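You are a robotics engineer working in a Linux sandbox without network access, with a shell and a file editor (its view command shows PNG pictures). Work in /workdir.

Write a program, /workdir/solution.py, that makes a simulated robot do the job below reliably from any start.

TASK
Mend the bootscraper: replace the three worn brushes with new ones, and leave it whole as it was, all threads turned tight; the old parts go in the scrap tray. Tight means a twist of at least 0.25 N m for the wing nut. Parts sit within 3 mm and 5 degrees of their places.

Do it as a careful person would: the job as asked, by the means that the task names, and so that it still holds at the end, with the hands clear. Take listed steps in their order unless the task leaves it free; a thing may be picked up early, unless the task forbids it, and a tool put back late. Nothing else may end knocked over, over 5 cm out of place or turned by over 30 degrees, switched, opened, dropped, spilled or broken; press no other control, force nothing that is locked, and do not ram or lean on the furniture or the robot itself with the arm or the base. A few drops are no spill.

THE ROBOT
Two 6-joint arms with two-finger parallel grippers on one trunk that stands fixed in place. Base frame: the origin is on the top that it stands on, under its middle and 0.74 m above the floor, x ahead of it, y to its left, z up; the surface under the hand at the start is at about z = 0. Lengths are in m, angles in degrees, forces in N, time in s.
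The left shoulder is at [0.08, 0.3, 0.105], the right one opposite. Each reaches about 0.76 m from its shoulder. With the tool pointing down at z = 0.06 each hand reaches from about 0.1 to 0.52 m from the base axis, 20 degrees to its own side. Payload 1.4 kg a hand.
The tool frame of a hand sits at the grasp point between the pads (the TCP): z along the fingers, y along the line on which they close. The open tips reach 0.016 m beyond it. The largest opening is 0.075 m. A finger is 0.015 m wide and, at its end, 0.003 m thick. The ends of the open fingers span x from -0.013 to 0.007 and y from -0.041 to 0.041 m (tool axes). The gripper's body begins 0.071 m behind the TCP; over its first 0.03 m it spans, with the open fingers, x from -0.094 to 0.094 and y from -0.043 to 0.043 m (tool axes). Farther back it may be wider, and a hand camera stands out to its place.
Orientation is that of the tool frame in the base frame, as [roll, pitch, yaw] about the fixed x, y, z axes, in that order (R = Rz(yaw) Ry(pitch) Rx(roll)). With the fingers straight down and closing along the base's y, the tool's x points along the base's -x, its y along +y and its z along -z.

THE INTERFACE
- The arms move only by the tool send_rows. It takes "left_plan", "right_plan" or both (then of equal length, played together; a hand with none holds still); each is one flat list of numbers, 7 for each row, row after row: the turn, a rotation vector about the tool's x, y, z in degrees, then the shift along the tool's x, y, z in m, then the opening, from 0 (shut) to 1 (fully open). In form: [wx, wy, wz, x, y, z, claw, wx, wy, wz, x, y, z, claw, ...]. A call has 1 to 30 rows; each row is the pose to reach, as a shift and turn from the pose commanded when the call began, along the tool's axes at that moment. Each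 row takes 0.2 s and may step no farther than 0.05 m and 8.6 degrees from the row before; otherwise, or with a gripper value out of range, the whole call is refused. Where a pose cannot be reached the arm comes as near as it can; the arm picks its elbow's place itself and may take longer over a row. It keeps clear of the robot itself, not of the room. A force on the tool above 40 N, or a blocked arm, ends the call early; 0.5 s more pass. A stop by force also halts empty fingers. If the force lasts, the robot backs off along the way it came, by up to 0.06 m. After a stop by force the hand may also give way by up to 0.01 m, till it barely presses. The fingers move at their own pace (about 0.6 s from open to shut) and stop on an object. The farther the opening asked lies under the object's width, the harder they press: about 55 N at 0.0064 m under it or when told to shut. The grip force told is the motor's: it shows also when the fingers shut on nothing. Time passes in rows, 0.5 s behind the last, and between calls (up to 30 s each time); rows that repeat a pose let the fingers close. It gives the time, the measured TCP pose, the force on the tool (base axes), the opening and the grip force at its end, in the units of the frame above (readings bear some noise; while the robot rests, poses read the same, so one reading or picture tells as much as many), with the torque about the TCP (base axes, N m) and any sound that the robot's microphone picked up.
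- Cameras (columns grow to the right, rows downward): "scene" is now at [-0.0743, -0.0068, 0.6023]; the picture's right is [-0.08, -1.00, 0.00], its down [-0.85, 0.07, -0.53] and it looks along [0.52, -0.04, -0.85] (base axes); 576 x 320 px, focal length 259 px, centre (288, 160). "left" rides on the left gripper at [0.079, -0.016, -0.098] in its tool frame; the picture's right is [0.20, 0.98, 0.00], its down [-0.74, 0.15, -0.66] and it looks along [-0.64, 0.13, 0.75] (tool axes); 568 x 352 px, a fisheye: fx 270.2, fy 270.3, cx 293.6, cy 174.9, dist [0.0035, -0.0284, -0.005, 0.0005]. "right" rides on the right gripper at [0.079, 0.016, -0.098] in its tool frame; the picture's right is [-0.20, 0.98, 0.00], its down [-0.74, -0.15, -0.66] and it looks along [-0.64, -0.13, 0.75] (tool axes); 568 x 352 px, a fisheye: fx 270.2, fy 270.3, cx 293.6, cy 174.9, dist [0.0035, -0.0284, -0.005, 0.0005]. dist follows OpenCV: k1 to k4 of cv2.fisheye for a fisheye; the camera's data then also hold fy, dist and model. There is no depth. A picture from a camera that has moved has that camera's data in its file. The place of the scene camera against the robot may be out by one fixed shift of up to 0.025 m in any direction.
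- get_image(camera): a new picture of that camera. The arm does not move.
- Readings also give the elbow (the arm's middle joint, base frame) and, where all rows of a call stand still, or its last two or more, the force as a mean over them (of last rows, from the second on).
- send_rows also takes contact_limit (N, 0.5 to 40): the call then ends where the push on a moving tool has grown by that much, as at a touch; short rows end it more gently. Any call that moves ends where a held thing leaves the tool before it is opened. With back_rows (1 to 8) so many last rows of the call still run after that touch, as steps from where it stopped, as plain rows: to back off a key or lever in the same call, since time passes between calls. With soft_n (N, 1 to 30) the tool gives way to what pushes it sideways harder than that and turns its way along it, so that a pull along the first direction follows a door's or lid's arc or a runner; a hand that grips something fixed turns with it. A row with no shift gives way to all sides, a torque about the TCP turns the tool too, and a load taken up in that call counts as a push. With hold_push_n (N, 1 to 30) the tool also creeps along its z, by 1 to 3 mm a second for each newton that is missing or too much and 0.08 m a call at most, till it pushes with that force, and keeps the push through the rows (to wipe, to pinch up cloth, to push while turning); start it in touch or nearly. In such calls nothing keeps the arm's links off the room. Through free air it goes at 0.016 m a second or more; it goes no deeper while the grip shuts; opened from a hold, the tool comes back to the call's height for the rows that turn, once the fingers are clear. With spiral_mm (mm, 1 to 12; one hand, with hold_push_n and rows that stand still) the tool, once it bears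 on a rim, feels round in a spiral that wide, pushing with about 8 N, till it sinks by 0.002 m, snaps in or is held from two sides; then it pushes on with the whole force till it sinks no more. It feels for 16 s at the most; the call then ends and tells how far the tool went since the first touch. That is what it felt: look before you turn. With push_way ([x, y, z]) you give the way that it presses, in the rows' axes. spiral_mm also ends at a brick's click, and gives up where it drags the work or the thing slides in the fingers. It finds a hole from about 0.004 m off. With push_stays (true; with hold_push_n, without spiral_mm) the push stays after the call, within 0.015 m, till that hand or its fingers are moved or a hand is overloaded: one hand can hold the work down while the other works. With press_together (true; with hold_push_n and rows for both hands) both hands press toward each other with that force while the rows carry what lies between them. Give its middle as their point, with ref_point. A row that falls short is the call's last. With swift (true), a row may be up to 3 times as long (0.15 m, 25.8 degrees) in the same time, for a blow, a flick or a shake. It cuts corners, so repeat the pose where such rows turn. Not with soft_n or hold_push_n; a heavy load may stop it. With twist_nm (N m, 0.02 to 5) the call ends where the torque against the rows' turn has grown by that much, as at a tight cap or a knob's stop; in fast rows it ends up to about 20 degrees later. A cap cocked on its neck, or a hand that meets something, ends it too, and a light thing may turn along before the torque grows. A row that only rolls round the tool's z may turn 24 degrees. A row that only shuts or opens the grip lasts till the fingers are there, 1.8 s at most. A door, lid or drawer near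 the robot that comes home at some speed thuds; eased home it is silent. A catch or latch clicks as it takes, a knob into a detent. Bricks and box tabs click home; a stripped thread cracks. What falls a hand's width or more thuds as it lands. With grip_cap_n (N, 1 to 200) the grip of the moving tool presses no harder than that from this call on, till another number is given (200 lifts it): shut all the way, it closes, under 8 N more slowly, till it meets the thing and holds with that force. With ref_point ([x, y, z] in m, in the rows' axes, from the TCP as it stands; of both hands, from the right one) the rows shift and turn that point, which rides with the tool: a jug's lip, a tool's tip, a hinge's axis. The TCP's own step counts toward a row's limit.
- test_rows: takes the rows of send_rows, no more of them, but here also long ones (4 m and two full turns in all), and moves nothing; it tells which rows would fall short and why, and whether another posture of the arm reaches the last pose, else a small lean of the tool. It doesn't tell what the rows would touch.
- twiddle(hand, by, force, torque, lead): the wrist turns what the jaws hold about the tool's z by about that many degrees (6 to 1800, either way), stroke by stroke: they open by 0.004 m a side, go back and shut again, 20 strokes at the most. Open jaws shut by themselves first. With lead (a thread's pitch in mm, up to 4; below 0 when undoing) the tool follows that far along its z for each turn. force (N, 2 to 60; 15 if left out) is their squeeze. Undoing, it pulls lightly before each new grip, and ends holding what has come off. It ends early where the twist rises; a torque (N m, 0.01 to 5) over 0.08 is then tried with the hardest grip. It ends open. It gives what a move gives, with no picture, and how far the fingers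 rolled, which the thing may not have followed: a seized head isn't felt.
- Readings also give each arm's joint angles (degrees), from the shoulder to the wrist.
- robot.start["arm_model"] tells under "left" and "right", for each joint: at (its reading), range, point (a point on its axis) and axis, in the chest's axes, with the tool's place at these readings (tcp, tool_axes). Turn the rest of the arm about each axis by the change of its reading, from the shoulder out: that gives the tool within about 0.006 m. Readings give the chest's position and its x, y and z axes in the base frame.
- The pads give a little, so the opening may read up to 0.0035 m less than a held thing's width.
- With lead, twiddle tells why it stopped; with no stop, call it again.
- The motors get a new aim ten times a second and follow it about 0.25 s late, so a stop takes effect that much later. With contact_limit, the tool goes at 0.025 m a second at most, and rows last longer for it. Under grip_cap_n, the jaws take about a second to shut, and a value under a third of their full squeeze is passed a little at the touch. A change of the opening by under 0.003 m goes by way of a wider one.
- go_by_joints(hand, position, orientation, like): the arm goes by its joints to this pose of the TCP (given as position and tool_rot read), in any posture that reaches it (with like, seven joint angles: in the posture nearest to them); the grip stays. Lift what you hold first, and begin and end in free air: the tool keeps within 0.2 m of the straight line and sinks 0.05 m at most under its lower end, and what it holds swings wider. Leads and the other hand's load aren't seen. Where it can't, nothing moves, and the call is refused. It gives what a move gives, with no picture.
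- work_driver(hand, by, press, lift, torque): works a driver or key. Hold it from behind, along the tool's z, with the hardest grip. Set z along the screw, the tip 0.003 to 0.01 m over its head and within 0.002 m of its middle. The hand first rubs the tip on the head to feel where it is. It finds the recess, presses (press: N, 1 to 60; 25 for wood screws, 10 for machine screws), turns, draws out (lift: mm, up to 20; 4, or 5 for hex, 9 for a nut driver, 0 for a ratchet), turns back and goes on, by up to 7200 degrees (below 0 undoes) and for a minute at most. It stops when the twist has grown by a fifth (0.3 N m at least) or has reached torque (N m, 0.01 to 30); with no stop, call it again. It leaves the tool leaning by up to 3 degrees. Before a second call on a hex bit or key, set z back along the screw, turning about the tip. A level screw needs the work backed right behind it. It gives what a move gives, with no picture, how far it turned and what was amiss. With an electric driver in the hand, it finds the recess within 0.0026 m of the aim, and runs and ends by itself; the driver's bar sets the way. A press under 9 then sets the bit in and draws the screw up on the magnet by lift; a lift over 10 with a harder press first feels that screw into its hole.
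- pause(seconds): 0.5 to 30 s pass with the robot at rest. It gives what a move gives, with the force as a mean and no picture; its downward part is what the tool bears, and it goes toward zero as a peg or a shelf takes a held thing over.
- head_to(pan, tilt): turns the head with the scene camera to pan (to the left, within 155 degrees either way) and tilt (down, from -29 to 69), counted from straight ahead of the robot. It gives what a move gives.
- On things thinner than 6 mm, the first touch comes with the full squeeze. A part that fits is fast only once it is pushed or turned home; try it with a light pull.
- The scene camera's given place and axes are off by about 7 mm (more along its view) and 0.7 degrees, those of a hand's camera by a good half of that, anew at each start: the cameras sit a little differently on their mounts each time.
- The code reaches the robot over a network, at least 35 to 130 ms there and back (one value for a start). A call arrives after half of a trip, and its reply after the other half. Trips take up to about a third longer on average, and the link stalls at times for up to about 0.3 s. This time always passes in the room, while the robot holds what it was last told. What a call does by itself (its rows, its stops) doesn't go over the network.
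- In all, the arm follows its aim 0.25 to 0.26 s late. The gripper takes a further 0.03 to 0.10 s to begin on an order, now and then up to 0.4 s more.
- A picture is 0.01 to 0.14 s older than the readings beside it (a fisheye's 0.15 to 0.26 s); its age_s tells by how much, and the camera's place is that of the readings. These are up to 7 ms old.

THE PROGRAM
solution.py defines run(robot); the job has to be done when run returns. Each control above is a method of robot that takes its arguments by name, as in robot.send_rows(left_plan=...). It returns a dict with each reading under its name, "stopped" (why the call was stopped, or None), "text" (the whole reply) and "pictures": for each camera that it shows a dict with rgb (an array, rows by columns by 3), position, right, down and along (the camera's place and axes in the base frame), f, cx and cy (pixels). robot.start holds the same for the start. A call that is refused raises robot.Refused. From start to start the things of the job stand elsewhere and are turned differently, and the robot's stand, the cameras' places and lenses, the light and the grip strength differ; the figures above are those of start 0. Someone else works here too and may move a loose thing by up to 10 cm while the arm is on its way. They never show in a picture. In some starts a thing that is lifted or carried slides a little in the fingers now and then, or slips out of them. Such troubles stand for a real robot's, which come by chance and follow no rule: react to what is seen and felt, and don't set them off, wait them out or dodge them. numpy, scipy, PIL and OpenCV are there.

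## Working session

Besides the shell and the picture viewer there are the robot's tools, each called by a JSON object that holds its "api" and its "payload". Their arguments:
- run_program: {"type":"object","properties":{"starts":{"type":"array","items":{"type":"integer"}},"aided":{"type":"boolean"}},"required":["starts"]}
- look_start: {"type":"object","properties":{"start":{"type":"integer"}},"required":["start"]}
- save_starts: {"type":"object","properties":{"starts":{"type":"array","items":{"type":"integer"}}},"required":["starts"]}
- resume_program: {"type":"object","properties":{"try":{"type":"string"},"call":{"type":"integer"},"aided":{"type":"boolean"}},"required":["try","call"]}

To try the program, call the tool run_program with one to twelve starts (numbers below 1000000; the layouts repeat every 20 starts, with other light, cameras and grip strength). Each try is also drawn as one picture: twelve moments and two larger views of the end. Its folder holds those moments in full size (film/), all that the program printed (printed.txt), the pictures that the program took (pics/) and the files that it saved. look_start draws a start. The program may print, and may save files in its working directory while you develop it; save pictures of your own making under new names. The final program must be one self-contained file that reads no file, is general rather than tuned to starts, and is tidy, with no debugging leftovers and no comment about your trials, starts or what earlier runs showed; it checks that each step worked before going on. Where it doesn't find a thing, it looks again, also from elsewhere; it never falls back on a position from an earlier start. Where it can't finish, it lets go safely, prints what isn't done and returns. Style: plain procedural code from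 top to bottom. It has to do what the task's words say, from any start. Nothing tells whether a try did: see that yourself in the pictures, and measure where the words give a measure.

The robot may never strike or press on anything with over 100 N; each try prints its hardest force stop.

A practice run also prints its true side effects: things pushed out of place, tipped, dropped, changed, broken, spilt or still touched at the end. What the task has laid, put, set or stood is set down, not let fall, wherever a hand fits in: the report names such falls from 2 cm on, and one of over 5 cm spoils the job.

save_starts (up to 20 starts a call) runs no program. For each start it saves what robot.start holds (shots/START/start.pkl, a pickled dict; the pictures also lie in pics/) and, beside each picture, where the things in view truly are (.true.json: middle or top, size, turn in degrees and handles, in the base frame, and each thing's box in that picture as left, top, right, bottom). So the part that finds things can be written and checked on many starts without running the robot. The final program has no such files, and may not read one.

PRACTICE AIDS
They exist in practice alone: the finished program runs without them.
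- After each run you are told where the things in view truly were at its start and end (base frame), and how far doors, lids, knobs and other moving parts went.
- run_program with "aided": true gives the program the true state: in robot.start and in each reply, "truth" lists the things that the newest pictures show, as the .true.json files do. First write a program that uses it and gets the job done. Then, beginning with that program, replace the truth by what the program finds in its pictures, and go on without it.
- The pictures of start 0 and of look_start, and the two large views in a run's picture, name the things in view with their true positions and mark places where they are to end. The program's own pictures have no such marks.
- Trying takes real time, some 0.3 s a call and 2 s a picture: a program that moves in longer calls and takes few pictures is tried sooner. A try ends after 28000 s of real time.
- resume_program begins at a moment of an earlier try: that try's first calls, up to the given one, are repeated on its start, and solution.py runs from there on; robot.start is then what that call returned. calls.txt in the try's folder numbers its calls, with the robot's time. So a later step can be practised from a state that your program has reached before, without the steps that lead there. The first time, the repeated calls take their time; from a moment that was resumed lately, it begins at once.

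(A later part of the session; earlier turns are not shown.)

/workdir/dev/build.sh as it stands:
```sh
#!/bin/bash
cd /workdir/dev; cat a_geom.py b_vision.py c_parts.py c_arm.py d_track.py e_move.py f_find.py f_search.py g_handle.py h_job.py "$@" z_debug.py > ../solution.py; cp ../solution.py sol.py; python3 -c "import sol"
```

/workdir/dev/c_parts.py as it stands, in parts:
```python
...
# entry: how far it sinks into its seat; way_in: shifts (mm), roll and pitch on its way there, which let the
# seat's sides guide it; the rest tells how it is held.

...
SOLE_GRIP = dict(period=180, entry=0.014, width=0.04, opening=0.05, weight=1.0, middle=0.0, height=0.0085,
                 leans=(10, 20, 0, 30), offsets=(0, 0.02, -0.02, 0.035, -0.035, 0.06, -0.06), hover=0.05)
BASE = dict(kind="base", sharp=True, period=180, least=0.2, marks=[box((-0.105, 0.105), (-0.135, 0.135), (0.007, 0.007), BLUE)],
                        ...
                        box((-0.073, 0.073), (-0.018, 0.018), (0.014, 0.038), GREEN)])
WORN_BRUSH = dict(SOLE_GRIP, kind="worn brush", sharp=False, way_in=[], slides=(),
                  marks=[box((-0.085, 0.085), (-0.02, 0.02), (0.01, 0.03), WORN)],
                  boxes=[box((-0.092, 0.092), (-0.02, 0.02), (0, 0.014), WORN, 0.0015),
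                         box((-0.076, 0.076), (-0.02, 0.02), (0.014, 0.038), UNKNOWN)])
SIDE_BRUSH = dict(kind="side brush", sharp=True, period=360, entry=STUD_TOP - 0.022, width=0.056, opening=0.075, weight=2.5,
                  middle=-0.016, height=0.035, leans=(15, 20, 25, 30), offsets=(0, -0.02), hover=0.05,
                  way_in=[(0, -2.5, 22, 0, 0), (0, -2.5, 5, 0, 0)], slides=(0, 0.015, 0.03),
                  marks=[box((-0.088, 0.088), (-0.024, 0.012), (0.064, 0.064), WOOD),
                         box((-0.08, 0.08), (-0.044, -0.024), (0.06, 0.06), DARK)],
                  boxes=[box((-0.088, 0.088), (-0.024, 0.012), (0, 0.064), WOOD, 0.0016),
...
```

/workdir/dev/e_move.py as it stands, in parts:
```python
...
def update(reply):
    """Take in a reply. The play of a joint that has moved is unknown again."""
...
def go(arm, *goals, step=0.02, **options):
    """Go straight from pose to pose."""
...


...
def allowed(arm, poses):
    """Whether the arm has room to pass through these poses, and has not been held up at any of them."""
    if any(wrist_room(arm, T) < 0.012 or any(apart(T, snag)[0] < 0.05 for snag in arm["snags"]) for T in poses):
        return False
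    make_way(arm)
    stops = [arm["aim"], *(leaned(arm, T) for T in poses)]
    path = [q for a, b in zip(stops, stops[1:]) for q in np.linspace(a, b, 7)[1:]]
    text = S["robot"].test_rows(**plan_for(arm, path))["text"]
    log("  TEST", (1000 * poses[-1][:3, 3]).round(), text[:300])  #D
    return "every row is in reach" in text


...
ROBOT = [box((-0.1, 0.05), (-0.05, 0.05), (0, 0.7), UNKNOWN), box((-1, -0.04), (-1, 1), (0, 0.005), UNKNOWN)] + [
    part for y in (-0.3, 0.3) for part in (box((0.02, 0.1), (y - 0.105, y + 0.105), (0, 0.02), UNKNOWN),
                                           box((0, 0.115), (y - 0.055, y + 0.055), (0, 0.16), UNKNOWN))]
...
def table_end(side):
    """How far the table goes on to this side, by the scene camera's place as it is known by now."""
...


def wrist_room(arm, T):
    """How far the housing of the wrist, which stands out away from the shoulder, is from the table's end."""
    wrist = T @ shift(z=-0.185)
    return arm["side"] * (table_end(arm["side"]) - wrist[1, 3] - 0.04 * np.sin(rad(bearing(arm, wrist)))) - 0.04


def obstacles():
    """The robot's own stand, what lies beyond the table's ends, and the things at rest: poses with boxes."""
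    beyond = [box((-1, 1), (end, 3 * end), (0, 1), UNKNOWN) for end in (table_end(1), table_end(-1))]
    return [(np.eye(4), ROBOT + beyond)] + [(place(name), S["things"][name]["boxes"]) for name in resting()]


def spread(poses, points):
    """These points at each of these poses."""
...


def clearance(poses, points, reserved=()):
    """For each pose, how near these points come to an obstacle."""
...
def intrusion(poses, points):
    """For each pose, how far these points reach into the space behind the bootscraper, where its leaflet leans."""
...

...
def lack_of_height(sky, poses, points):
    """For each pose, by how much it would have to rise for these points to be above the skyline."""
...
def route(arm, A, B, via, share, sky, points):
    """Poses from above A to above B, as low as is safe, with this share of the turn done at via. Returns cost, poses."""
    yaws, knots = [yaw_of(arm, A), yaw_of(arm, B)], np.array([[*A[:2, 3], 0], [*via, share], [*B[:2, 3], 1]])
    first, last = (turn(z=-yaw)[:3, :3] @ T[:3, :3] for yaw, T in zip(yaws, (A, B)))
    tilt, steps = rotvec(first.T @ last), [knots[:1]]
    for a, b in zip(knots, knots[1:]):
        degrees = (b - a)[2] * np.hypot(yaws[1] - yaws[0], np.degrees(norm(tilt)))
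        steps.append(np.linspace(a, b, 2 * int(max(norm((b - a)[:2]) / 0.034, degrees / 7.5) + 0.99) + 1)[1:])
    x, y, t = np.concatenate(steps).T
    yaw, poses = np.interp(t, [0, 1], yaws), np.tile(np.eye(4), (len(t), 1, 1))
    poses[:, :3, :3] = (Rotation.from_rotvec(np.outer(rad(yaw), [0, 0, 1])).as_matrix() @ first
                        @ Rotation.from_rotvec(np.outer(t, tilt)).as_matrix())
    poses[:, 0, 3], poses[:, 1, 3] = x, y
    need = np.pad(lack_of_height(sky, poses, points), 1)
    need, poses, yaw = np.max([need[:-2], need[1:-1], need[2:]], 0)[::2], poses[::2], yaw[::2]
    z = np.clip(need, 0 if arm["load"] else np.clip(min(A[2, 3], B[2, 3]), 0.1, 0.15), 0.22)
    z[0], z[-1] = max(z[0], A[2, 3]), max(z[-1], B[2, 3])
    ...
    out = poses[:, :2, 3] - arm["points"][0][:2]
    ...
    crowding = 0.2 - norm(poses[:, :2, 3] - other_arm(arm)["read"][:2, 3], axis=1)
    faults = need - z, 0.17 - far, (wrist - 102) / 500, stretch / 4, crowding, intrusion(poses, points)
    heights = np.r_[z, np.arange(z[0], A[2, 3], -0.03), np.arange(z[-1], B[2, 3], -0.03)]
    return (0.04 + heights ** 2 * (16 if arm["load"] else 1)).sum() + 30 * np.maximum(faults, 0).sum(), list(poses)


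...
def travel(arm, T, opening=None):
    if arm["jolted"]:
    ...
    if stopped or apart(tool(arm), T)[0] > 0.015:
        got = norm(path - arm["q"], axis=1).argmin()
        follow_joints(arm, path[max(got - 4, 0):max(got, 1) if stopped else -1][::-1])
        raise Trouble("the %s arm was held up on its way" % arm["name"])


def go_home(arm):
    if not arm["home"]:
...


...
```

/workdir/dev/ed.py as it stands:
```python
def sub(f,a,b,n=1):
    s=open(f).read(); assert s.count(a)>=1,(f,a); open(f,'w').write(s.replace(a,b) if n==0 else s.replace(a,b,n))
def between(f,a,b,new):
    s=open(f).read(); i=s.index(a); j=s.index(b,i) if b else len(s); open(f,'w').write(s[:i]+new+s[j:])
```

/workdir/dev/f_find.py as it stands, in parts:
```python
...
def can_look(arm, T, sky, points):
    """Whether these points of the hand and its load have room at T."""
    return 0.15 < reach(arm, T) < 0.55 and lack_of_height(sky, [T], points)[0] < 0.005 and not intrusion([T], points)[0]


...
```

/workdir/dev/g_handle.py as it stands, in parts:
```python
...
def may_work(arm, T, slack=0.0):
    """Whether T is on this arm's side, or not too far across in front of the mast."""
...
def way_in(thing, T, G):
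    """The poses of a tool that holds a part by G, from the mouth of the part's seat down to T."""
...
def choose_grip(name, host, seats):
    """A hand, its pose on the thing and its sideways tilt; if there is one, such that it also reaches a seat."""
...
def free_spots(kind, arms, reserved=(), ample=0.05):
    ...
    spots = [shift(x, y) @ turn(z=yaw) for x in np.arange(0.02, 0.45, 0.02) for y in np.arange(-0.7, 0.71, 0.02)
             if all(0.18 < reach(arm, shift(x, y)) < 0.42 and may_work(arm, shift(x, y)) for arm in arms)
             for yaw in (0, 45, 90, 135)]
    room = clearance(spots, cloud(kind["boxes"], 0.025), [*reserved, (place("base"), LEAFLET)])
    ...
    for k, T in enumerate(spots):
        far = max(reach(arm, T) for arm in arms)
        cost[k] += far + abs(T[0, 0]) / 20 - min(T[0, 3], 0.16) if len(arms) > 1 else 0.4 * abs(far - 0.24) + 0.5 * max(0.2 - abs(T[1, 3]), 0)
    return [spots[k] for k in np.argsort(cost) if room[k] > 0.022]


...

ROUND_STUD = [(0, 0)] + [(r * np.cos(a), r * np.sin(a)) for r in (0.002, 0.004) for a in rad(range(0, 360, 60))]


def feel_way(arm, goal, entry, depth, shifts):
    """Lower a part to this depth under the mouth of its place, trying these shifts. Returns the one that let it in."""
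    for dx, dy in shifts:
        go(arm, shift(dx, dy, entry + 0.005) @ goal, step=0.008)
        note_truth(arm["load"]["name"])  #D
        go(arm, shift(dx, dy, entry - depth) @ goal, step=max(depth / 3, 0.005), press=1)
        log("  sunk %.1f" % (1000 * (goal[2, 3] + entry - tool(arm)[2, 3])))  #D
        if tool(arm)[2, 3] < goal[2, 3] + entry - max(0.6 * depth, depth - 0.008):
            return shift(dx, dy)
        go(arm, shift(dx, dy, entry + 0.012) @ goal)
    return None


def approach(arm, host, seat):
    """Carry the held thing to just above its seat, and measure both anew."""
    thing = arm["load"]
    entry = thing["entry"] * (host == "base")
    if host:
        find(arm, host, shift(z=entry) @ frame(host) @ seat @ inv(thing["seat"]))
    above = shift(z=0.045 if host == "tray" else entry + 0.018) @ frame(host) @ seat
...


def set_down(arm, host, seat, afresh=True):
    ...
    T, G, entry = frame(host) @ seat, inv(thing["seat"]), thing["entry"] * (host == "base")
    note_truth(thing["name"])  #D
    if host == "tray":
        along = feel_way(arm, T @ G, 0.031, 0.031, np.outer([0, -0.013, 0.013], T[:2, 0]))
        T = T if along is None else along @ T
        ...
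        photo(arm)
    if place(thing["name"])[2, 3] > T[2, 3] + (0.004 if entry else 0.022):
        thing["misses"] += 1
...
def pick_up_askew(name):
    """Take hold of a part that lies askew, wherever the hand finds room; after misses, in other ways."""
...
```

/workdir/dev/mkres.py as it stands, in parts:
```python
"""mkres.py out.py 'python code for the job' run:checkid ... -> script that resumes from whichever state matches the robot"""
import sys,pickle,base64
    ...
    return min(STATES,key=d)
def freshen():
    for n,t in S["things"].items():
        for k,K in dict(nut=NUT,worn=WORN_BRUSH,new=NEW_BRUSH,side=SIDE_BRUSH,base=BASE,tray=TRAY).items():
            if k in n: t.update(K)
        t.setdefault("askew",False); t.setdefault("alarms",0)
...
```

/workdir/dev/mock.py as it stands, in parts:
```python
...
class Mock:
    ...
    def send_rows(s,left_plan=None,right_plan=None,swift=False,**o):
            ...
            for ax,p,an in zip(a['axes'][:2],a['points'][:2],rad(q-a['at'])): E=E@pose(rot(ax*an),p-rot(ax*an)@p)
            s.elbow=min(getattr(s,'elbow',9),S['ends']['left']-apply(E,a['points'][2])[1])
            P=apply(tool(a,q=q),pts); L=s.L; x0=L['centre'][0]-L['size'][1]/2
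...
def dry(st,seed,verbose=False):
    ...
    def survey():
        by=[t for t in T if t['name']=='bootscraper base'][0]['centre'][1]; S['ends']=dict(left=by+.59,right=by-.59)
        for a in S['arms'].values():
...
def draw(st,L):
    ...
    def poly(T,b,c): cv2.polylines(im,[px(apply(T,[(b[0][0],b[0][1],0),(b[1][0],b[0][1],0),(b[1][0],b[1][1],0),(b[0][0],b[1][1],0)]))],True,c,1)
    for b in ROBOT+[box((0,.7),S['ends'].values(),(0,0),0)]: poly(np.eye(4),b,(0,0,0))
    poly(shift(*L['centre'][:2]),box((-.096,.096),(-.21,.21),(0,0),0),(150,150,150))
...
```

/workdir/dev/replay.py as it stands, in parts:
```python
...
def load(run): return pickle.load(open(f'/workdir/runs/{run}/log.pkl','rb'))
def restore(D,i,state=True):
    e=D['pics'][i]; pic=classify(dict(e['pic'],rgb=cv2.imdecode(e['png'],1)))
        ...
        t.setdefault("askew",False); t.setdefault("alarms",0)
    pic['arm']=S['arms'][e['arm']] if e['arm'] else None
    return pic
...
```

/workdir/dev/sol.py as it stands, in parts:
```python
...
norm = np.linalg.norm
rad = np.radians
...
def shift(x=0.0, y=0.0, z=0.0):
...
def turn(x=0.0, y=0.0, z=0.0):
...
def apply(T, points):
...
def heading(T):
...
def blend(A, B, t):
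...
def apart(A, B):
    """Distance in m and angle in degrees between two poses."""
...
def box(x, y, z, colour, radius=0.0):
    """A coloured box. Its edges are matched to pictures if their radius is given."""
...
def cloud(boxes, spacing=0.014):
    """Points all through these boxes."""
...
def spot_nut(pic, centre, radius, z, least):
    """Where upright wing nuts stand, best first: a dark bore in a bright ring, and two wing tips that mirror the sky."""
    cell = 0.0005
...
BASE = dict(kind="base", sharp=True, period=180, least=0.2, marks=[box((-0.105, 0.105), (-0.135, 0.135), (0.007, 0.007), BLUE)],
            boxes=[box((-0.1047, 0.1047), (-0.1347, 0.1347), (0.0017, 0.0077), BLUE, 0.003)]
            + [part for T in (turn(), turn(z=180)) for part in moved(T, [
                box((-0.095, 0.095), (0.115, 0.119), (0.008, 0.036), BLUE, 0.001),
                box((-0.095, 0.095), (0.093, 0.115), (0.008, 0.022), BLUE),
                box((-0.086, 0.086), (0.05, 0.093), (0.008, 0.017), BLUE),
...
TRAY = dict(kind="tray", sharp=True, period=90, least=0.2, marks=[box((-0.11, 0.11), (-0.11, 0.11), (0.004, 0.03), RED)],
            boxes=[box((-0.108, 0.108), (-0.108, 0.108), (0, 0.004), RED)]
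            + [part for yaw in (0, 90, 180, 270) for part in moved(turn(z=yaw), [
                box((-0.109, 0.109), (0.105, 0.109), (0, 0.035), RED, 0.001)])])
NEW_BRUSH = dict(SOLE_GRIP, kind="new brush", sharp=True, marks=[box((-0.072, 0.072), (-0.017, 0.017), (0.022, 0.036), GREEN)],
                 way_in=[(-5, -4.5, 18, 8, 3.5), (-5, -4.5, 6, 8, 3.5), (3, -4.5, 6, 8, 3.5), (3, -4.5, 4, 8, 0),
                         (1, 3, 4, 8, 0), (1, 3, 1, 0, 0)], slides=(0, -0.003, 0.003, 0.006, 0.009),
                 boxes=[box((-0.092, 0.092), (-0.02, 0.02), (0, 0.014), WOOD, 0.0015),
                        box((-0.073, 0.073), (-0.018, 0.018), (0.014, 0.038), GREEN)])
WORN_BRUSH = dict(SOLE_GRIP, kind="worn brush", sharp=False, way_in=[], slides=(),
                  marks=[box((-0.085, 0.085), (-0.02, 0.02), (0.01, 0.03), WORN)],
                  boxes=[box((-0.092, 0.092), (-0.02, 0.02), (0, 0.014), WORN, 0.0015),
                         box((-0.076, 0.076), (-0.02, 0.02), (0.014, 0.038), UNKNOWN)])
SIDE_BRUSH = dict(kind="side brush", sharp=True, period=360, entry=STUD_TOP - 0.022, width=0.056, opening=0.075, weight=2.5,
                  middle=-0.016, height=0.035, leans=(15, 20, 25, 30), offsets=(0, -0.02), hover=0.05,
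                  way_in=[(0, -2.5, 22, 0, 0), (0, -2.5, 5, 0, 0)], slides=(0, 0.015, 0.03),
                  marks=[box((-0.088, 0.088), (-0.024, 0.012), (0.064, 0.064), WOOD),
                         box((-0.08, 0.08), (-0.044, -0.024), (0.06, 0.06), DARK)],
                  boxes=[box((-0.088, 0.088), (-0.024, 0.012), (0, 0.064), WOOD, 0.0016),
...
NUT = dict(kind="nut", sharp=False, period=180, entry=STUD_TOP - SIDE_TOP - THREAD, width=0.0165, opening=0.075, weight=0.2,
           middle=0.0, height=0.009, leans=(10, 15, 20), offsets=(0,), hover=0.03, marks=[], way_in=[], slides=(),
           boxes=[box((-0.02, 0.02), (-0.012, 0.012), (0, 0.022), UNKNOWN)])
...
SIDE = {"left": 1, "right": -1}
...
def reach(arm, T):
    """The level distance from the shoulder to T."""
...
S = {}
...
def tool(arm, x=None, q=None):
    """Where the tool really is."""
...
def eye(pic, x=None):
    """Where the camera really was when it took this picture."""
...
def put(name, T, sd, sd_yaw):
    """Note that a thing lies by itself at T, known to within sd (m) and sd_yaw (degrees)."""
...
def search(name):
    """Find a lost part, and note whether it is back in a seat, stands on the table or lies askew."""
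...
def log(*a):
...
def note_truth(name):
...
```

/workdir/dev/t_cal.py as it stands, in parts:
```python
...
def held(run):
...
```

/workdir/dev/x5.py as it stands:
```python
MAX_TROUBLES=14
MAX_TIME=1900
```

```bash
cd /workdir/dev; cat > e2.py <<'E'
from ed import *
between('e_move.py','def wrist_room','def obstacles','''def wrist_room(arm, poses):
    """For each pose, the room between the table's end and the wrist's housing, which stands out away from the shoulder."""
    x, y = (spread(poses, [(0, 0, -0.185)])[:, 0, :2] - arm["points"][0][:2]).T
    return arm["side"] * (table_end(arm["side"]) - arm["points"][0][1] - y - 0.04 * y / np.hypot(x, y)) - 0.06


''')
sub('e_move.py','''    """Whether the arm has room to pass through these poses, and has not been held up at any of them."""
    if any(wrist_room(arm, T) < 0.012 or any(apart(T, snag)[0] < 0.05 for snag in arm["snags"]) for T in poses):
        return False
''','''    """Whether the wrist has room at these poses, and the robot's own check lets the arm pass through them."""
    if wrist_room(arm, poses).min() < 0:
        return False
''')
sub('e_move.py','''stretch / 4, crowding, intrusion(poses, points)
''','''stretch / 4, crowding, intrusion(poses, points), -wrist_room(arm, poses)
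''')
sub('e_move.py','''        got = norm(path - arm["q"], axis=1).argmin()
''','''        arm["snags"] += [T, tool(arm)]
        got = norm(path - arm["q"], axis=1).argmin()
''')
sub('e_move.py','''def go_home(arm):''','''def snagged(arm, T):
    """Whether the arm has been held up at about this place, or on its way there."""
    return any(apart(T, snag)[0] < 0.05 for snag in arm["snags"])


def go_home(arm):''')
sub('f_find.py','''    return 0.15 < reach(arm, T) < 0.55 and lack_of_height(sky, [T], points)[0] < 0.005 and not intrusion([T], points)[0]''',
'''    return (0.15 < reach(arm, T) < 0.55 and lack_of_height(sky, [T], points)[0] < 0.005 and not intrusion([T], points)[0]
            and wrist_room(arm, [T])[0] > 0 and not snagged(arm, T))''')
sub('g_handle.py','''             if all(0.18 < reach(arm, shift(x, y)) < 0.42 and may_work(arm, shift(x, y)) for arm in arms)
''','''             if all(0.18 < reach(arm, shift(x, y)) < 0.42 and may_work(arm, shift(x, y)) and not snagged(arm, shift(x, y, 0.03))
                    for arm in arms)
''')
sub('g_handle.py','''        far = max(reach(arm, T) for arm in arms)
        cost[k] += far + abs(T[0, 0]) / 20 - min(T[0, 3], 0.16) if len(arms) > 1 else 0.4 * abs(far - 0.24) + 0.5 * max(0.2 - abs(T[1, 3]), 0)
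''','''        far, (x, y) = max(reach(arm, T) for arm in arms), T[:2, 3]
        if len(arms) > 1:
            cost[k] += far + abs(T[0, 0]) / 20 - min(x, 0.16)
        else:
            edges = 0.12 - x, 0.2 - abs(y), abs(y) + 0.14 - abs(table_end(arms[0]["side"]))
            cost[k] += 0.4 * abs(far - 0.27) + 0.5 * np.maximum(edges, 0).sum()
''')
sub('mock.py',"S['ends']=dict(left=by+.59,right=by-.59)","S['ends']={s:dict(arm=None,given=shift(z=.6),ray=np.array([0,by+s*.59,-.6])) for s in (1,-1)}")
sub('mock.py',"S['ends']['left']-apply","table_end(1)-apply")
sub('mock.py',"S['ends'].values()","(table_end(1),table_end(-1))")
sub('mock.py',"s.elbow=min(getattr(s,'elbow',9),table_end(1)-apply(E,a['points'][2])[1])","s.elbow=min(getattr(s,'elbow',9),wrist_room(a,[tool(a,q=q)])[0])")
sub('replay.py','''    pic['arm']=S''','''    modernise()
    pic['arm']=S''')
sub('replay.py','''def restore(''','''def modernise():
    for n,t in S['things'].items():
        for k,K in dict(nut=NUT,worn=WORN_BRUSH,new=NEW_BRUSH,side=SIDE_BRUSH,base=BASE,tray=TRAY).items():
            if k in n: t.update(K)
    for a in S['arms'].values(): a.setdefault('snags',[])
    if 'left' in S.get('ends',()): S['ends']={s:dict(arm=None,given=shift(z=.6),ray=np.array([0,S['ends'][n],-.6])) for n,s in SIDE.items()}
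def check(run,k):
    D=load(run); S.update(pickle.loads(zlib.decompress([c for c in D['checks'] if c[0]==k][0][2]))); modernise(); return D
def restore(''')
sub('mkres.py','''def freshen():
''','''def freshen():
    for a in S["arms"].values(): a.setdefault("snags",[])
    if "left" in S.get("ends",()): S["ends"]={s:dict(arm=None,given=shift(z=.6),ray=np.array([0,S["ends"][n],-.6])) for n,s in SIDE.items()}
''')
E
PYTHONPATH=. python3 e2.py; ./build.sh x5.py; cat > t_cover.py <<'E'
from replay import *
import sol
check('018_start55',2)
for n in list(S['things']):
    if n.startswith('new'): del S['things'][n]
sol.allowed=lambda arm,poses:wrist_room(arm,poses).min()>0; sol.go_home=lambda a:None; sol.way_to=lambda *a:True
def tr(*a): raise KeyboardInterrupt
sol.travel=tr
name="right wing nut"
ys=np.arange(-.66,0.01,.04)
print('     ',' '.join('%4.0f'%(100*y) for y in ys))
for x in eval(sys.argv[1]):
    row=[]
    for y in ys:
        s=''
        for yaw in 0,45,90,135:
            T=shift(x,y)@turn(z=yaw); th=S['things'][name]; th['lost']=True; th['misses']=0
            free=clearance([T],cloud(th['boxes'],.01),[(np.eye(4),ROBOT[2:])])[0]>.002 or x<0 and y<-.37; th['lost']=False
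            if not free: s+=' '; continue
            put(name,T,.001,1)
            try: choose_grip(name,None,[]); s+='+'
            except Trouble:
                try: pick_up_askew(name)
                except KeyboardInterrupt: s+='a'
                except Missing: s+='X'
        row.append(s)
    print('%4.0f '%(100*x),' '.join(row),flush=True)
E
(OMP_NUM_THREADS=1 python3 t_cover.py "(.22,.18,.14)" > /tmp/a.txt &  OMP_NUM_THREADS=1 python3 t_cover.py "(.1,.06,.02,-.025)" > /tmp/b.txt; wait); cat /tmp/a.txt /tmp/b.txt
```

```text
       -66  -62  -58  -54  -50  -46  -42  -38  -34  -30  -26  -22  -18  -14  -10   -6   -2
  22  X    ++a+ ++++ +++a +++a +a+a +a+a +a+X Xa+X aa++ aX++   a    a    +    +    +    a 
  18  X    ++a+ ++++ ++++ ++++ ++++ +++a +++a a++X aX+X aX++ +a++ +a++ ++++ ++++ ++++ ++++
  14  X    ++a+ ++++ ++++ ++++ ++++ +++X XaXX XXXX XXXX XXXX aXXa +a++ ++++ ++++ X+++ X+++
       -66  -62  -58  -54  -50  -46  -42  -38  -34  -30  -26  -22  -18  -14  -10   -6   -2
  10  X    ++a+ ++++ ++++ ++++ ++a+ +                             +    ++a+ ++++ Xa+a Xa+a
   6  X    ++a+ ++++ ++++ ++++ ++a+ +                             +    ++a+ ++XX  X       
   2  X    ++a+ ++++ ++++ ++++ ++a+ +                             +    ++a+ +aXX          
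  -2  XXXX ++a+ ++++ ++++ ++++ ++++ +X++ XXXX   X    X    X    X    +    +    X           
```

```bash
cd /workdir/dev; python3 t_sideput.py '018*' | cut -c1-150; grep -n -E "STEP|GRIP|PARK|sunk|short|TROUBLE|FOUND" ../runs/018_start79/log.txt | awk '/put_on_nut/{f=1} f' | cut -c1-100 | sed 's/^[0-9]*://' | tr '\n' ' ' | cut -c1-2500; echo; grep -n -E "STEP|GRIP|PARK|sunk|short|TROUBLE|FOUND" ../runs/018_start61/log.txt | awk '/put_on_nut/{f=1} f' | cut -c1-100 | sed 's/^[0-9]*://' | tr '\n' ' ' | cut -c1-1500
```

```text
start55 l r yaw    0 x/y/up [-1.2 -0.7  5.2] ('90.0 1', '-89.9') ['17.0', '3.4'] [" ['0.81', '0.81', '0.81'] [ 0.5 -0.  -0.1] [ 0.   0.1 -0. ] sd"]
start55 r r yaw    0 x/y/up [ 0.4  0.9 -0.9] ('-90.0 1', '90.0') ['2.2', '13.4', '-1.6'] [" ['0.98', '0.98', '0.98'] [0.3 0.1 0. ] [ 0. -0.  0.] sd [0
start60 l r yaw   -0 x/y/up [-1.7 -0.1  4.2] ('90.0 0', '89.5') ['17.3', '3.1'] [" ['0.64', '0.64', '0.64'] [-0.   0.   0.1] [-0.  -0.1  0. ] sd"]
start60 r r yaw    0 x/y/up [-2.1 -0.6  1.5] ('-90.0 0', '89.9') ['17.1', '0.6'] [" ['0.96', '0.96', '0.94'] [-0.   0.1 -0.3] [-0.1  0.1  0.1] sd"]
start61 l r yaw   -0 x/y/up [-0.7 -1.6  3. ] ('90.0 0', '89.7') ['-1.5', '-1.5', '-1.9', '-1.5', '-1.0', '18.6', '1.4'] [" ['0.66', '0.66', '0.66'] [ 
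start61 r r yaw    1 x/y/up [-0.6  0.2  1.1] ('-89.0 0', '89.4') ['16.2', '-0.9'] [" ['0.91', '0.91', '0.91'] [-0.2  0.1 -0.2] [-0.  -0.1 -0.1] sd"]
start62 l l yaw   -0 x/y/up [0.  0.2 1.1] ('90.0 0', '-89.9') ['17.1', '0.4'] [" ['0.77', '0.80', '0.78'] [-0.   0.2 -0. ] [-0. -0.  0.] sd [0"]
start62 r r yaw    1 x/y/up [-1.8 -1.9  0.6] ('-89.0 1', '89.2') ['17.3', '10.7'] [" ['0.87', '0.87', '0.87'] [-0.9 -0.3  0.5] [ 0.1 -0.5 -0.2] sd"]
start66 l r yaw   -0 x/y/up [-0.6 -1.6  2.2] ('90.0 0', '89.8') ['18.2', '0.4'] [" ['0.62', '0.62', '0.62'] [ 0.3 -0.1 -0.2] [ 0.  -0.1 -0. ] sd"]
start66 r r yaw    0 x/y/up [-0.6 -0.1  2.5] ('-90.0 1', '89.7') ['15.2', '1.9'] [" ['0.74', '0.75', '0.75'] [0.  0.  0.1] [ 0.1 -0.   0. ] sd [0"]
start68 l l yaw    0 x/y/up [-0.7 -0.7  0.3] ('90.0 0', '-89.7') ['14.0', '0.5'] [" ['0.83', '0.83', '0.84'] [-0.1  0.1  0. ] [0. 0. 0.] sd [0.7 "]
start68 r l yaw    0 x/y/up [ 0.8  1.4 -0.6] ('-90.0 1', '-89.7') ['15.8', '-0.2'] [" ['0.77', '0.77', '0.77'] [-0.2  0.  -0.1] [ 0.1  0.  -0. ] sd"]
start69 l l yaw    0 x/y/up [0.3 2.6 1.6] ('90.0 1', '-89.8') ['-0.2', '17.1', '-0.1'] [" ['0.61', '0.61', '0.61'] [-0.1 -0.   0.1] [-0.   0.  -0.1] s
start69 r r yaw    1 x/y/up [-1.6 -0.1  0.5] ('-89.0 1', '89.6') ['15.6', '-1.1'] [" ['0.78', '0.78', '0.78'] [-1.3 -0.2  0.4] [ 0.1 -0.7 -0.3] sd"]
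start74 l r yaw    0 x/y/up [-0.5 -1.9  2.9] ('90.0 0', '89.9') ['17.2', '0.9'] [" ['0.81', '0.81', '0.81'] [ 0.  -0.  -0.2] [ 0.  0. -0.] sd [0"]
start74 r r yaw    0 x/y/up [ 0.2 -1.7 -0.3] ('-90.0 1', '-89.7') ['15.0', '-0.5'] [" ['0.97', '0.97', '0.97'] [ 0.3  0.1 -0.1] [-0. -0.  0.] sd [0"]
start78 l l yaw   -1 x/y/up [-0.2 -0.1 -0.3] ('90.0 2', '89.6') ['14.8', '-0.9'] [" ['0.58', '0.58', '0.58'] [-0.1  0.1  0. ] [0.  0.1 0.1] sd [0"]
start78 r r yaw    1 x/y/up [ 1.  -0.8 -2.1] ('-90.0 2', '-89.9') ['3.2', '18.1', '-3.1'] [" ['0.81', '0.79', '0.83'] [-0.1 -0.   0.1] [0.1 0.1 0. ] s
start79 l r yaw   -0 x/y/up [-1.6 -0.2  4.7] ('90.0 0', '89.5') ['-3.2', '-3.0', '-3.0', '-3.1', '16.1', '2.9'] [" ['0.62', '0.62', '0.62'] [ 0.3 -0. 
STEP 13 call 455 put_on_nut ('left',) cpu 55 GRIP left wing nut right [-0.003  0.     0.02 ] lean 10 0   sunk -3.4   sunk -3.4   sunk -3.5   sunk -3.3   sunk -3.1   sunk -3.3   sunk -3.2   sunk -3.4   sunk -3.6   sunk -3.5   sunk -3.4   sunk -3.3   sunk -3.1   short 14.7 TROUBLE the left wing nut did not go down into its place TROUBLE the left wing nut has shifted in the fingers   FOUND left wing nut rating 0.26 host None askew False tilt 3 GRIP left wing nut right [-0.003  0.     0.02 ] lean 10 0   sunk -2.5   sunk -2.8   sunk -2.6   sunk -2.7   sunk -2.6   sunk -2.6   sunk -2.6   sunk -2.8   sunk -2.8   sunk -2.9   sunk -2.2   sunk 2.4   sunk -2.8   short 15.3 TROUBLE the left wing nut did not go down into its place   sunk -2.8   sunk -2.7   sunk -2.7   sunk -2.6   sunk -2.5   sunk -2.6   sunk -2.8   sunk -2.9   sunk -3.1   sunk -2.8   sunk -2.6   sunk 2.5   sunk -2.5   short 15.4 TROUBLE the left wing nut did not go down into its place   PARK left wing nut [  20. -480.] room 0.008   short -0.6 TROUBLE no hand can take hold of the left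 wing nut   FOUND left wing nut rating 0.29 host None askew True tilt 1 GRIP askew left wing nut right tool tilt 15 on part 0 opening 41 rise 2 -15   FOUND left wing nut rating 0.24 host None askew False tilt 2 GRIP left wing nut right [-0.003  0.     0.02 ] lean 10 0   sunk -2.6   sunk -2.9   sunk -3.0   sunk -2.8   sunk -2.8   sunk -2.6   sunk -2.4   sunk -2.9   sunk -3.0   sunk -2.9   sunk -2.9   sunk 2.1   sunk -2.9   short 15.6 TROUBLE the left wing nut did not go down into its place   sunk -2.7   sunk -2.7   sunk -2.8   sunk -2.6   sunk -2.6   sunk 2.8   sunk -2.4   sunk -2.9   sunk -2.8   sunk -2.8   sunk -2.5   sunk 2.7   sunk 2.8   short 5.8 TROUBLE the left wing nut did not go down into its place   PARK left wing nut [  20. -480.] room 0.008   short -0.3   TEST [  21. -459.   20.] right hand would fall short: row 18 (row 18: the arm would meet the    TEST [  21. -459.   22.] right hand would fall short: row 16, 17, 18 (row 16: the arm would m GRIP left wing nut right [-0.003  0.     0.02 ] lean 10 -5   sunk 1.9   sunk -2.0   sunk -2.2   sunk -2.3   sunk 1.7   sunk 2.2   sunk -2.4   sunk -2.3   sunk -2.7   sunk -2.2   sunk -1.5   sunk 2.0   sunk -2.1   short 16.9 TROUBLE the left wing nut did not go down into its place   sunk -2.2   sunk -2.4   sunk -2.6   sunk -2.4   sunk 1.4   sunk 1.4   sunk -2.3   sunk -2.8   sunk -2.5   sunk -2.2   sunk -1.7   sunk 1.6   sunk -2.5   short 16.0 TROUBLE the left wing nut did not

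STEP 13 call 421 put_on_nut ('left',) cpu 50 GRIP left wing nut right [-0.004  0.     0.02 ] lean 15 0   sunk -1.8   sunk -2.2   sunk -2.7   sunk -2.3   sunk -2.2   sunk 2.9   sunk 2.5   sunk 2.4   sunk -2.9   sunk -2.5   sunk -2.2   sunk 2.8   sunk -2.6   short 14.7 TROUBLE the left wing nut did not go down into its place   sunk 2.8   sunk -2.5   sunk -2.6   sunk -2.4   sunk -2.3   sunk 2.4   sunk 2.8   sunk -2.4   sunk -2.4   sunk -2.5   sunk -2.3   sunk -2.0   sunk -2.4   short 16.0 TROUBLE the left wing nut did not go down into its place   PARK left wing nut [ 200. -180.] room 0.02   short 0.2 GRIP left wing nut right [-0.004  0.     0.02 ] lean 15 0   sunk 3.1   short 0.3 STEP 14 call 626 bring ('right side brush', 'base') cpu 66 GRIP right side brush right [ 0.004 -0.016  0.046] lean 15 0   sunk 16.2   short -0.9 STEP 15 call 655 put_on_nut ('right',) cpu 72 GRIP right wing nut right [-0.003  0.     0.02 ] lean 10 0   sunk 5.0   short -0.5 
```

```bash
cd /workdir/runs; awk '/STEP 14/{f=1} f' 018_start62/log.txt | grep -v -E "travel|TEST|lookouts" | sed -n '22,52p' | cut -c1-200 | sed 's/base \[.*//'; cd ../dev; python3 - <<'E'
import glob,re,collections
d=collections.defaultdict(list)
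for r in glob.glob('../runs/01[78]*/log.txt'):
    L=open(r).read().split('\n'); step=''
    for k,l in enumerate(L):
        if l.startswith('STEP'): step=l
        if l.startswith('  short') and 'TRUE' in L[k-1] and 'none' not in L[k-1]:
            z=float(re.search(r'\[\s*\S+\s+\S+\s+(\S+)\]',L[k-1]).group(1)); kind=re.search('new|worn|side|nut',L[k-1]).group(0)
            d[kind,round(z)].append(float(l.split()[1]))
for k in sorted(d): print(k,len(d[k]),min(d[k]),max(d[k]))
E
```

```text
t855 c570 r [ 379.5 -234.1  185.1] yaw 30.5 z [12.3  7.5] lag [-0.6 -0.3  1.3 -0.   0.1  0. ] F [-3.2 -1.5 -5.6] Mz -0.05 gap 55.7 60.0   
PHOTO 78 right
  measure right side brush ['0.79', '0.79', '0.79'] [ 0.2  0.1 -1. ] [-0.  -0.1 -0. ] sd [1.4 0.7 0.8]
  see base
   fit 0.85 surprise 0.6 [ 0.6 -0.6 -0.1] [-0.  -0.1 -0. ]
   fit 0.91 surprise 1.4 [ 0.6 -2.8  0.6] [-0.  -0.2 -0. ]
t859 c573 r [377.7 -93.7 166.3] yaw 0.3 z [15.2  0. ] lag [-0.1  0.4  0.8  0.3 -0.3 -0.1] F [ 3.   2.6 -1.8] Mz 0.01 gap 55.7 60.2   
PHOTO 79 right
  measure right side brush ['0.87', '0.87', '0.87'] [-0.9 -0.3  0.5] [ 0.1 -0.5 -0.2] sd [0.7 0.6 0.7]
  see base
   fit 0.93 surprise 0.8 [0.5 0.2 0.4] [ 0.1 -0.1 -0.1]
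      TRUE right side brush [385. -92. 150.] -90.0 1 est-true [-1.  -1.4  0.8] -89.9 
t861 c576 r [378.5 -93.4 148.5] yaw 0.6 z [14.9 -0.2] lag [ 0.5  1.8 -0.1  0.9  0.5  0.6] F [3.1 2.  0.4] Mz 0.0 gap 55.7 60.1   
    off [-1.1 -0.2 -2.4] [-0.4  0.4 -0.1]
      TRUE right side brush [386. -92. 133.] -89.0 1 est-true [-1.2 -1.2  0.6] 89.2 
t863 c577 r [377.1 -94.8 128.5] yaw 0.9 z [14.8 -0.2] lag [0.5 1.1 0.9 0.1 0.5 0.3] F [ 0.1  0.6 -3.3] Mz 0.01 gap 55.7 60.2   
    off [-2.6 -1.6 -5.3] [-0.5  0.6  0.2]
  sunk 17.3
t864 c578 r [377.2 -93.4  80.3] yaw 0.5 z [15.2 -0.4] lag [-0.3 -0.8 -1.   2.3  0.9 -0.2] F [1.8 1.  6.7] Mz -0.04 gap 55.7 59.4   
    off [-2.5 -2.7  6.5] [-0.7  0.1 -0.2]
t866 c579 r [377.4 -94.4  79.6] yaw 1.0 z [15.4 -0.3] lag [ 0.7 -1.8 -2.6  2.9  0.9  0.3] F [ 0.5  2.3 12.1] Mz -0.12 gap 55.7 60.4   
    off [-2.3 -1.2 10.7] [-0.7 -0.1  0.3]
      TRUE right side brush [385. -94.  65.] -89.0 1 est-true [-1.2 -0.2 -0.3] 89.6 
  short 10.7
PHOTO 80 right
  measure right side brush ['0.85', '0.85', '0.85'] [ 0.3 -0.   0.2] [ 0.  -0.4  0.1] sd [0.7 0.7 0.7]
t869 c582 r [377.7 -94.3 170.2] yaw 0.6 z [15.  -0.1] lag [ 0.5 -0.3  1.4 -0.3  0.6 -0.3] F [-4.1 -2.2 -5.8] Mz -0.02 gap 55.7 59.2   
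    off [-2.  -1.1 -0.7] [-0.4  0.3 -0. ]
TROUBLE the right side brush did not go down into its place
t874 c585 r [ 381.4 -237.   184.1] yaw 30.3 z [13.3  7.7] lag [-0.1 -0.1  1.3 -0.4  0.6  0. ] F [-1.4  1.4 -3.3] Mz -0.05 gap 55.7 60.5   
PHOTO 81 right
('new', 19) 13 -2.1 2.9
('new', 21) 1 -0.9 -0.9
('new', 27) 44 -2.4 4.0
('new', 28) 7 -1.6 1.3
('new', 29) 1 8.3 8.3
('new', 34) 1 15.9 15.9
('new', 35) 2 5.7 6.6
('nut', 11) 44 -4.3 7.4
('nut', 105) 29 -2.7 1.5
('nut', 107) 1 5.8 5.8
('nut', 116) 1 14.7 14.7
('nut', 117) 3 14.7 15.3
('nut', 118) 3 15.4 15.6
('nut', 119) 2 16.0 16.0
('nut', 120) 1 16.9 16.9
('side', 32) 29 -2.7 10.0
('side', 33) 10 0.2 5.7
('side', 54) 28 -3.1 3.4
('side', 55) 3 -0.5 1.5
('side', 65) 1 10.7 10.7
('side', 66) 1 10.7 10.7
('worn', 19) 3 -1.4 -0.5
('worn', 23) 38 -4.9 4.3
('worn', 24) 3 -3.3 -1.3
('worn', 25) 4 -5.0 1.3
('worn', 26) 4 -3.0 -1.2
('worn', 27) 1 -2.7 -2.7
('worn', 28) 1 -2.1 -2.1
('worn', 39) 2 11.2 12.7
('worn', 41) 1 17.4 17.4
```

```bash
cd /workdir/runs; n=$(grep -n "did not go down" 018_start55/log.txt | head -1 | cut -d: -f1); sed -n "$((n-24)),$((n+22))p" 018_start55/log.txt | grep -v -E "travel|TEST|lookouts|see base" | cut -c1-190 | sed 's/base \[0.385, -0.108\]//; s/lag \[[^]]*\]//'
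```

```text
t532 c340 r [ 263.5 -226.5   82.4] yaw 89.8 z [-0.   9.8]  F [ 0.8 -0.8 -2.6] Mz -0.02 gap 39.2 53.5   
PHOTO 46 right
  measure new brush 2 ['0.98', '0.98', '0.66', '0.67', '0.32'] [ 0.5 -0.2  1.6] [ 0.  -0.3 -0.3] sd [0.3 0.4 0.7]
   fit 0.88 surprise 2.3 [-0.1 -1.  -0.7] [-0.1  0.1 -0.2]
t535 c343 r [ 295.4 -147.6   56.6] yaw 90.0 z [ 0.1 10. ]  F [1.2 0.3 0. ] Mz 0.03 gap 39.2 53.9   
PHOTO 47 right
  measure new brush 2 ['0.96', '0.96', '0.96', '0.64', '0.65'] [-0.  -0.1 -0. ] [-0.  -0.  -0.1] sd [0.3 0.3 0.7]
   fit 0.95 surprise 2.3 [-0.4  0.9 -0.2] [0.1 0.1 0. ]
t538 c346 r [ 335.2 -145.8   58.6] yaw 90.1 z [-0.1  9.8]  F [-2.8 -1.7 -2.1] Mz -0.05 gap 39.2 53.7   
    off [-1.1  0.3  0.9] [-0.1  0.1 -0.2]
      TRUE new brush 2 [ 334. -107.   61.] 90.0 1 est-true [ 1.4 -2.1 -1.2] -0.3 base [0.335, -0.108] -90.0 est-true [ 1.4 -1.4]
t543 c347 r [ 339.4 -144.7   42.4] yaw 90.6 z [ 2.  10.3]  F [-4.1 -1.2  6.6] Mz 0.0 gap 39.2 53.8   
    off [ 6.1  0.4 15.6] [ 0.4 -2.1 -0.1]
t544 c348 r [ 339.2 -144.8   41.6] yaw 90.6 z [ 1.9 10.3]  F [-3.3  1.8 15.4] Mz -0.03 gap 39.2 54.5   
    off [ 2.9  1.3 15.9] [ 0.4 -2.  -0.1]
      TRUE new brush 2 [ 338. -107.   34.] 92.0 6 est-true [ 1.2 -1.   9.1] -2.1 base [0.335, -0.108] -90.0 est-true [ 1.4 -1.4]
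  short 15.9
PHOTO 48 right
  measure new brush 2 ['0.38', '0.36', '0.39', '0.46', '0.41'] [-0.9  0.3 -4.6] [-0.1 -0.3  0.2] sd [1.  0.4 1.1]
t547 c351 r [ 336.9 -147.1   65.7] yaw 90.1 z [-0.3 10. ]  F [-2.  -1.3 -2.1] Mz -0.02 gap 39.2 54.1   
    off [ 0.7 -0.9  1. ] [ 0.1  0.3 -0.1]
TROUBLE the new brush 2 did not go down into its place
t551 c354 r [ 265.4 -226.9   78.6] yaw 90.2 z [-0.6  9.6]  F [ 0.7  0.4 -1.1] Mz -0.01 gap 39.2 54.4   
PHOTO 49 right
  measure new brush 2 ['0.30', '0.31', '0.30', '0.52', '0.54'] [-1.9 -0.1 -5.4] [ 0.1 -0.3  0. ] sd [0.4 0.4 1.1]
   fit 0.90 surprise 0.9 [ 0.3 -0.8 -0.4] [-0.   0.1 -0.3]
t554 c357 r [ 297.6 -145.6   57.1] yaw 89.7 z [0.1 9.8]  F [ 0.2 -1.4  1. ] Mz 0.05 gap 39.2 53.9   
PHOTO 50 right
  measure new brush 2 ['0.27', '0.29', '0.29', '0.51', '0.54'] [-1.8 -0.1 -5.2] [ 0.  -0.6  0. ] sd [0.4 0.4 1. ]
   fit 0.96 surprise 1.9 [-0.7  0.9 -0.1] [0.1 0.1 0.2]
t557 c360 r [ 336.6 -146.5   57.7] yaw 90.2 z [-0.1  9.7]  F [-2.8 -1.5 -2.5] Mz -0.05 gap 39.2 53.7   
    off [ 0.2 -0.2  0. ] [-0.2  0.  -0. ]
      TRUE new brush 2 [ 335. -109.   48.] 91.0 9 est-true [ 1.7 -0.8 10.9] -1.2 base [0.335, -0.108] -90.0 est-true [ 1.5 -1.6]
t562 c361 r [ 337.  -145.3   34.6] yaw 89.4 z [ 1.3 10.4]  F [-3.5 -1.3  3.5] Mz -0.13 gap 39.2 54.6   
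    off [3.7 0.1 7.9] [ 0.5 -1.2 -1. ]
t563 c362 r [ 337.1 -145.2   34. ] yaw 89.4 z [ 1.3 10.4]  F [-3.4 -0.4 10.3] Mz -0.14 gap 39.2 54.0   
    off [0.7 1.1 8.3] [ 0.5 -1.2 -1. ]
      TRUE new brush 2 [ 336. -108.   29.] 90.0 5 est-true [ 1.8 -0.5  6.6] -1.2 base [0.335, -0.108] -90.0 est-true [ 1.5 -1.6]
```

```bash
cd /workdir/dev; cat > e3.py <<'E'
from ed import *
between('g_handle.py','ROUND_STUD = ','def approach','''def feel_way(arm, goal, entry, depth, shifts):
    """Lower a part to this depth under the mouth of its place, trying these shifts. Returns the one that let it in.

    It is in if it sinks by most of that depth, counted from the mouth or from where it has come down on the rim."""
    rim = entry
    for aside in (shift(*xyz) for xyz in shifts):
        go(arm, shift(z=entry + 0.005) @ aside @ goal, step=0.008)
        note_truth(arm["load"]["name"])  #D
        go(arm, shift(z=entry - depth) @ aside @ goal, step=max(depth / 3, 0.005), press=1)
        log("  sunk %.1f" % (1000 * (goal[2, 3] + entry - tool(arm)[2, 3])))  #D
        height = tool(arm)[2, 3] - goal[2, 3]
        if height < min(rim, entry + 0.005) - max(0.65 * depth, depth - 0.008):
            return aside
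        rim = max(rim, height)
        go(arm, shift(z=entry + 0.012) @ aside @ goal)
    return None


''')
between('g_handle.py','''    if host == "tray":
        along''','''    note_truth(thing["name"])  #D
    log("  short''','''    aside = np.eye(4)
    if host == "tray":
        aside = feel_way(arm, T @ G, 0.031, 0.031, np.outer([0, -0.013, 0.013], T[:3, 0]))
        T = T if aside is None else aside @ T
    elif entry and afresh and thing["tries"]:
        facing = turn(z=heading(T @ G @ turn(y=180)))
        aside = feel_way(arm, T @ G, entry, min(entry, 0.012), [apply(facing, (x / 1000, y / 1000, 0)) for x, y in thing["tries"]])
        T = T if aside is None else blend(T, aside @ T, 0.7)
    if aside is not None or not entry:
        if entry and thing["way_in"]:
            go(arm, *way_in(thing, T, G), step=0.006 if thing["kind"] == "new brush" else 0.01)
        go(arm, T @ G, step=0.01, press=4)
        for yaw in (2, -2) if entry and thing["kind"] == "side brush" else ():
            if tool(arm)[2, 3] > (T @ G)[2, 3] + 0.007:
                go(arm, T @ turn(z=yaw) @ way_in(thing, np.eye(4), G)[-1], T @ G, press=4)
''')
sub('g_handle.py','''T[2, 3] + (0.004 if entry else 0.022):''','''T[2, 3] + (0.022 if not entry else 0.007 if thing["tries"] else 0.005):''')
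sub('c_parts.py','''# seat's sides guide it; the rest tells how it is held.''','''# seat's sides guide it; tries: shifts (mm, ahead of the hand and to its left) for feeling it onto a stud;
# the rest tells how it is held.''')
sub('c_parts.py','''0.06, -0.06), hover=0.05)''','''0.06, -0.06), hover=0.05, tries=[])''')
sub('c_parts.py','''slides=(0, 0.015, 0.03),
''','''slides=(0, 0.015, 0.03),
                  tries=[(0, 0)] + [(r * np.cos(a), r * np.sin(a)) for r in (2, 4) for a in rad(range(0, 360, 60))],
''')
sub('c_parts.py','''way_in=[], slides=(),
           boxes=[box((-0.02''','''way_in=[], slides=(),
           tries=[(-2, 0), (-2, 4.5), (-2, 0), (-4.5, 0), (0.5, 0), (-3, -2.3), (-3, 2.3), (-0.5, -2.3), (-0.5, 2.3), (-7, 0),
                  (-5.5, -2.3), (-5.5, 2.3), (3, 0), (2, -2.3), (2, 2.3), (-2, -4.5), (-9.5, 0)],
           boxes=[box((-0.02''')
E
PYTHONPATH=. python3 e3.py; ./build.sh x5.py; cd ../runs;  n=$(grep -n "did not get down" 018_start68/log.txt | head -1 | cut -d: -f1); sed -n "$((n-32)),$((n+60))p" 018_start68/log.txt | grep -E "TRUE|TROUBLE|spots|GRIP|FOUND|PHOTO|off" | cut -c1-170 | sed 's/base \[.*//; s/lag \[[^]]*\]//'
```

```text
PHOTO 28 right
  spots [('0.73', array([159.,  38.,   0.]), -90)]
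TROUBLE the worn brush 1 was not at its place
    off [ 1.2  3.3 -2.1] [ 0.6 -0.2  0.1]
GRIP worn brush 1 right [-0.003  0.     0.02 ] lean 10 0
PHOTO 29 right
  spots [('0.64', array([155.,  31.,   0.]), -90)]
PHOTO 30 right
  spots [('0.73', array([162.,  48.,   0.]), -90)]
      TRUE worn brush 1 [176.   5.  19.] -90.0 0 est-true [-16.7  24.3   0. ] -0.9 
    off [0.1 0.3 6.1] [-0.2 -0.  -0. ]
    off [0.1 0.3 6.2] [-0.2 -0.  -0.1]
TROUBLE the fingers did not get down beside the worn brush 1
    off [ 0.1  0.4 -0.7] [-0.3  0.2  0.2]
GRIP worn brush 1 right [0.017 0.    0.02 ] lean 10 0
PHOTO 31 right
  spots [('0.71', array([159.,  29.,   0.]), -90)]
PHOTO 32 right
  spots [('0.66', array([163.,  39.,   0.]), -90)]
      TRUE worn brush 1 [176.   5.  19.] -90.0 0 est-true [-15.6  21.8   0. ] -0.7 
    off [-0.4 -1.1  7.1] [-0.   0.2  0.1]
    off [-0.3 -1.   7.3] [0.  0.2 0.1]
TROUBLE the fingers did not get down beside the worn brush 1
    off [ 0.2 -1.1  0.5] [-0.3  0.   0. ]
GRIP worn brush 1 right [0.017 0.    0.02 ] lean 10 0
PHOTO 33 right
  spots [('0.69', array([164.,  27.,   0.]), 86)]
PHOTO 34 right
  spots [('0.64', array([166.,  38.,   0.]), -90)]
      TRUE worn brush 1 [176.   5.  19.] -90.0 0 est-true [-13.1  20.8   0. ] -1.7 
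    off [ 0.1 -0.   7.2] [-0.1  0.3  0.1]
    off [-0.4  0.1  7.5] [0.  0.2 0.1]
TROUBLE the fingers did not get down beside the worn brush 1
    off [ 0.1  0.  -0.7] [-0.2  0.  -0.2]
PHOTO 35 left
```

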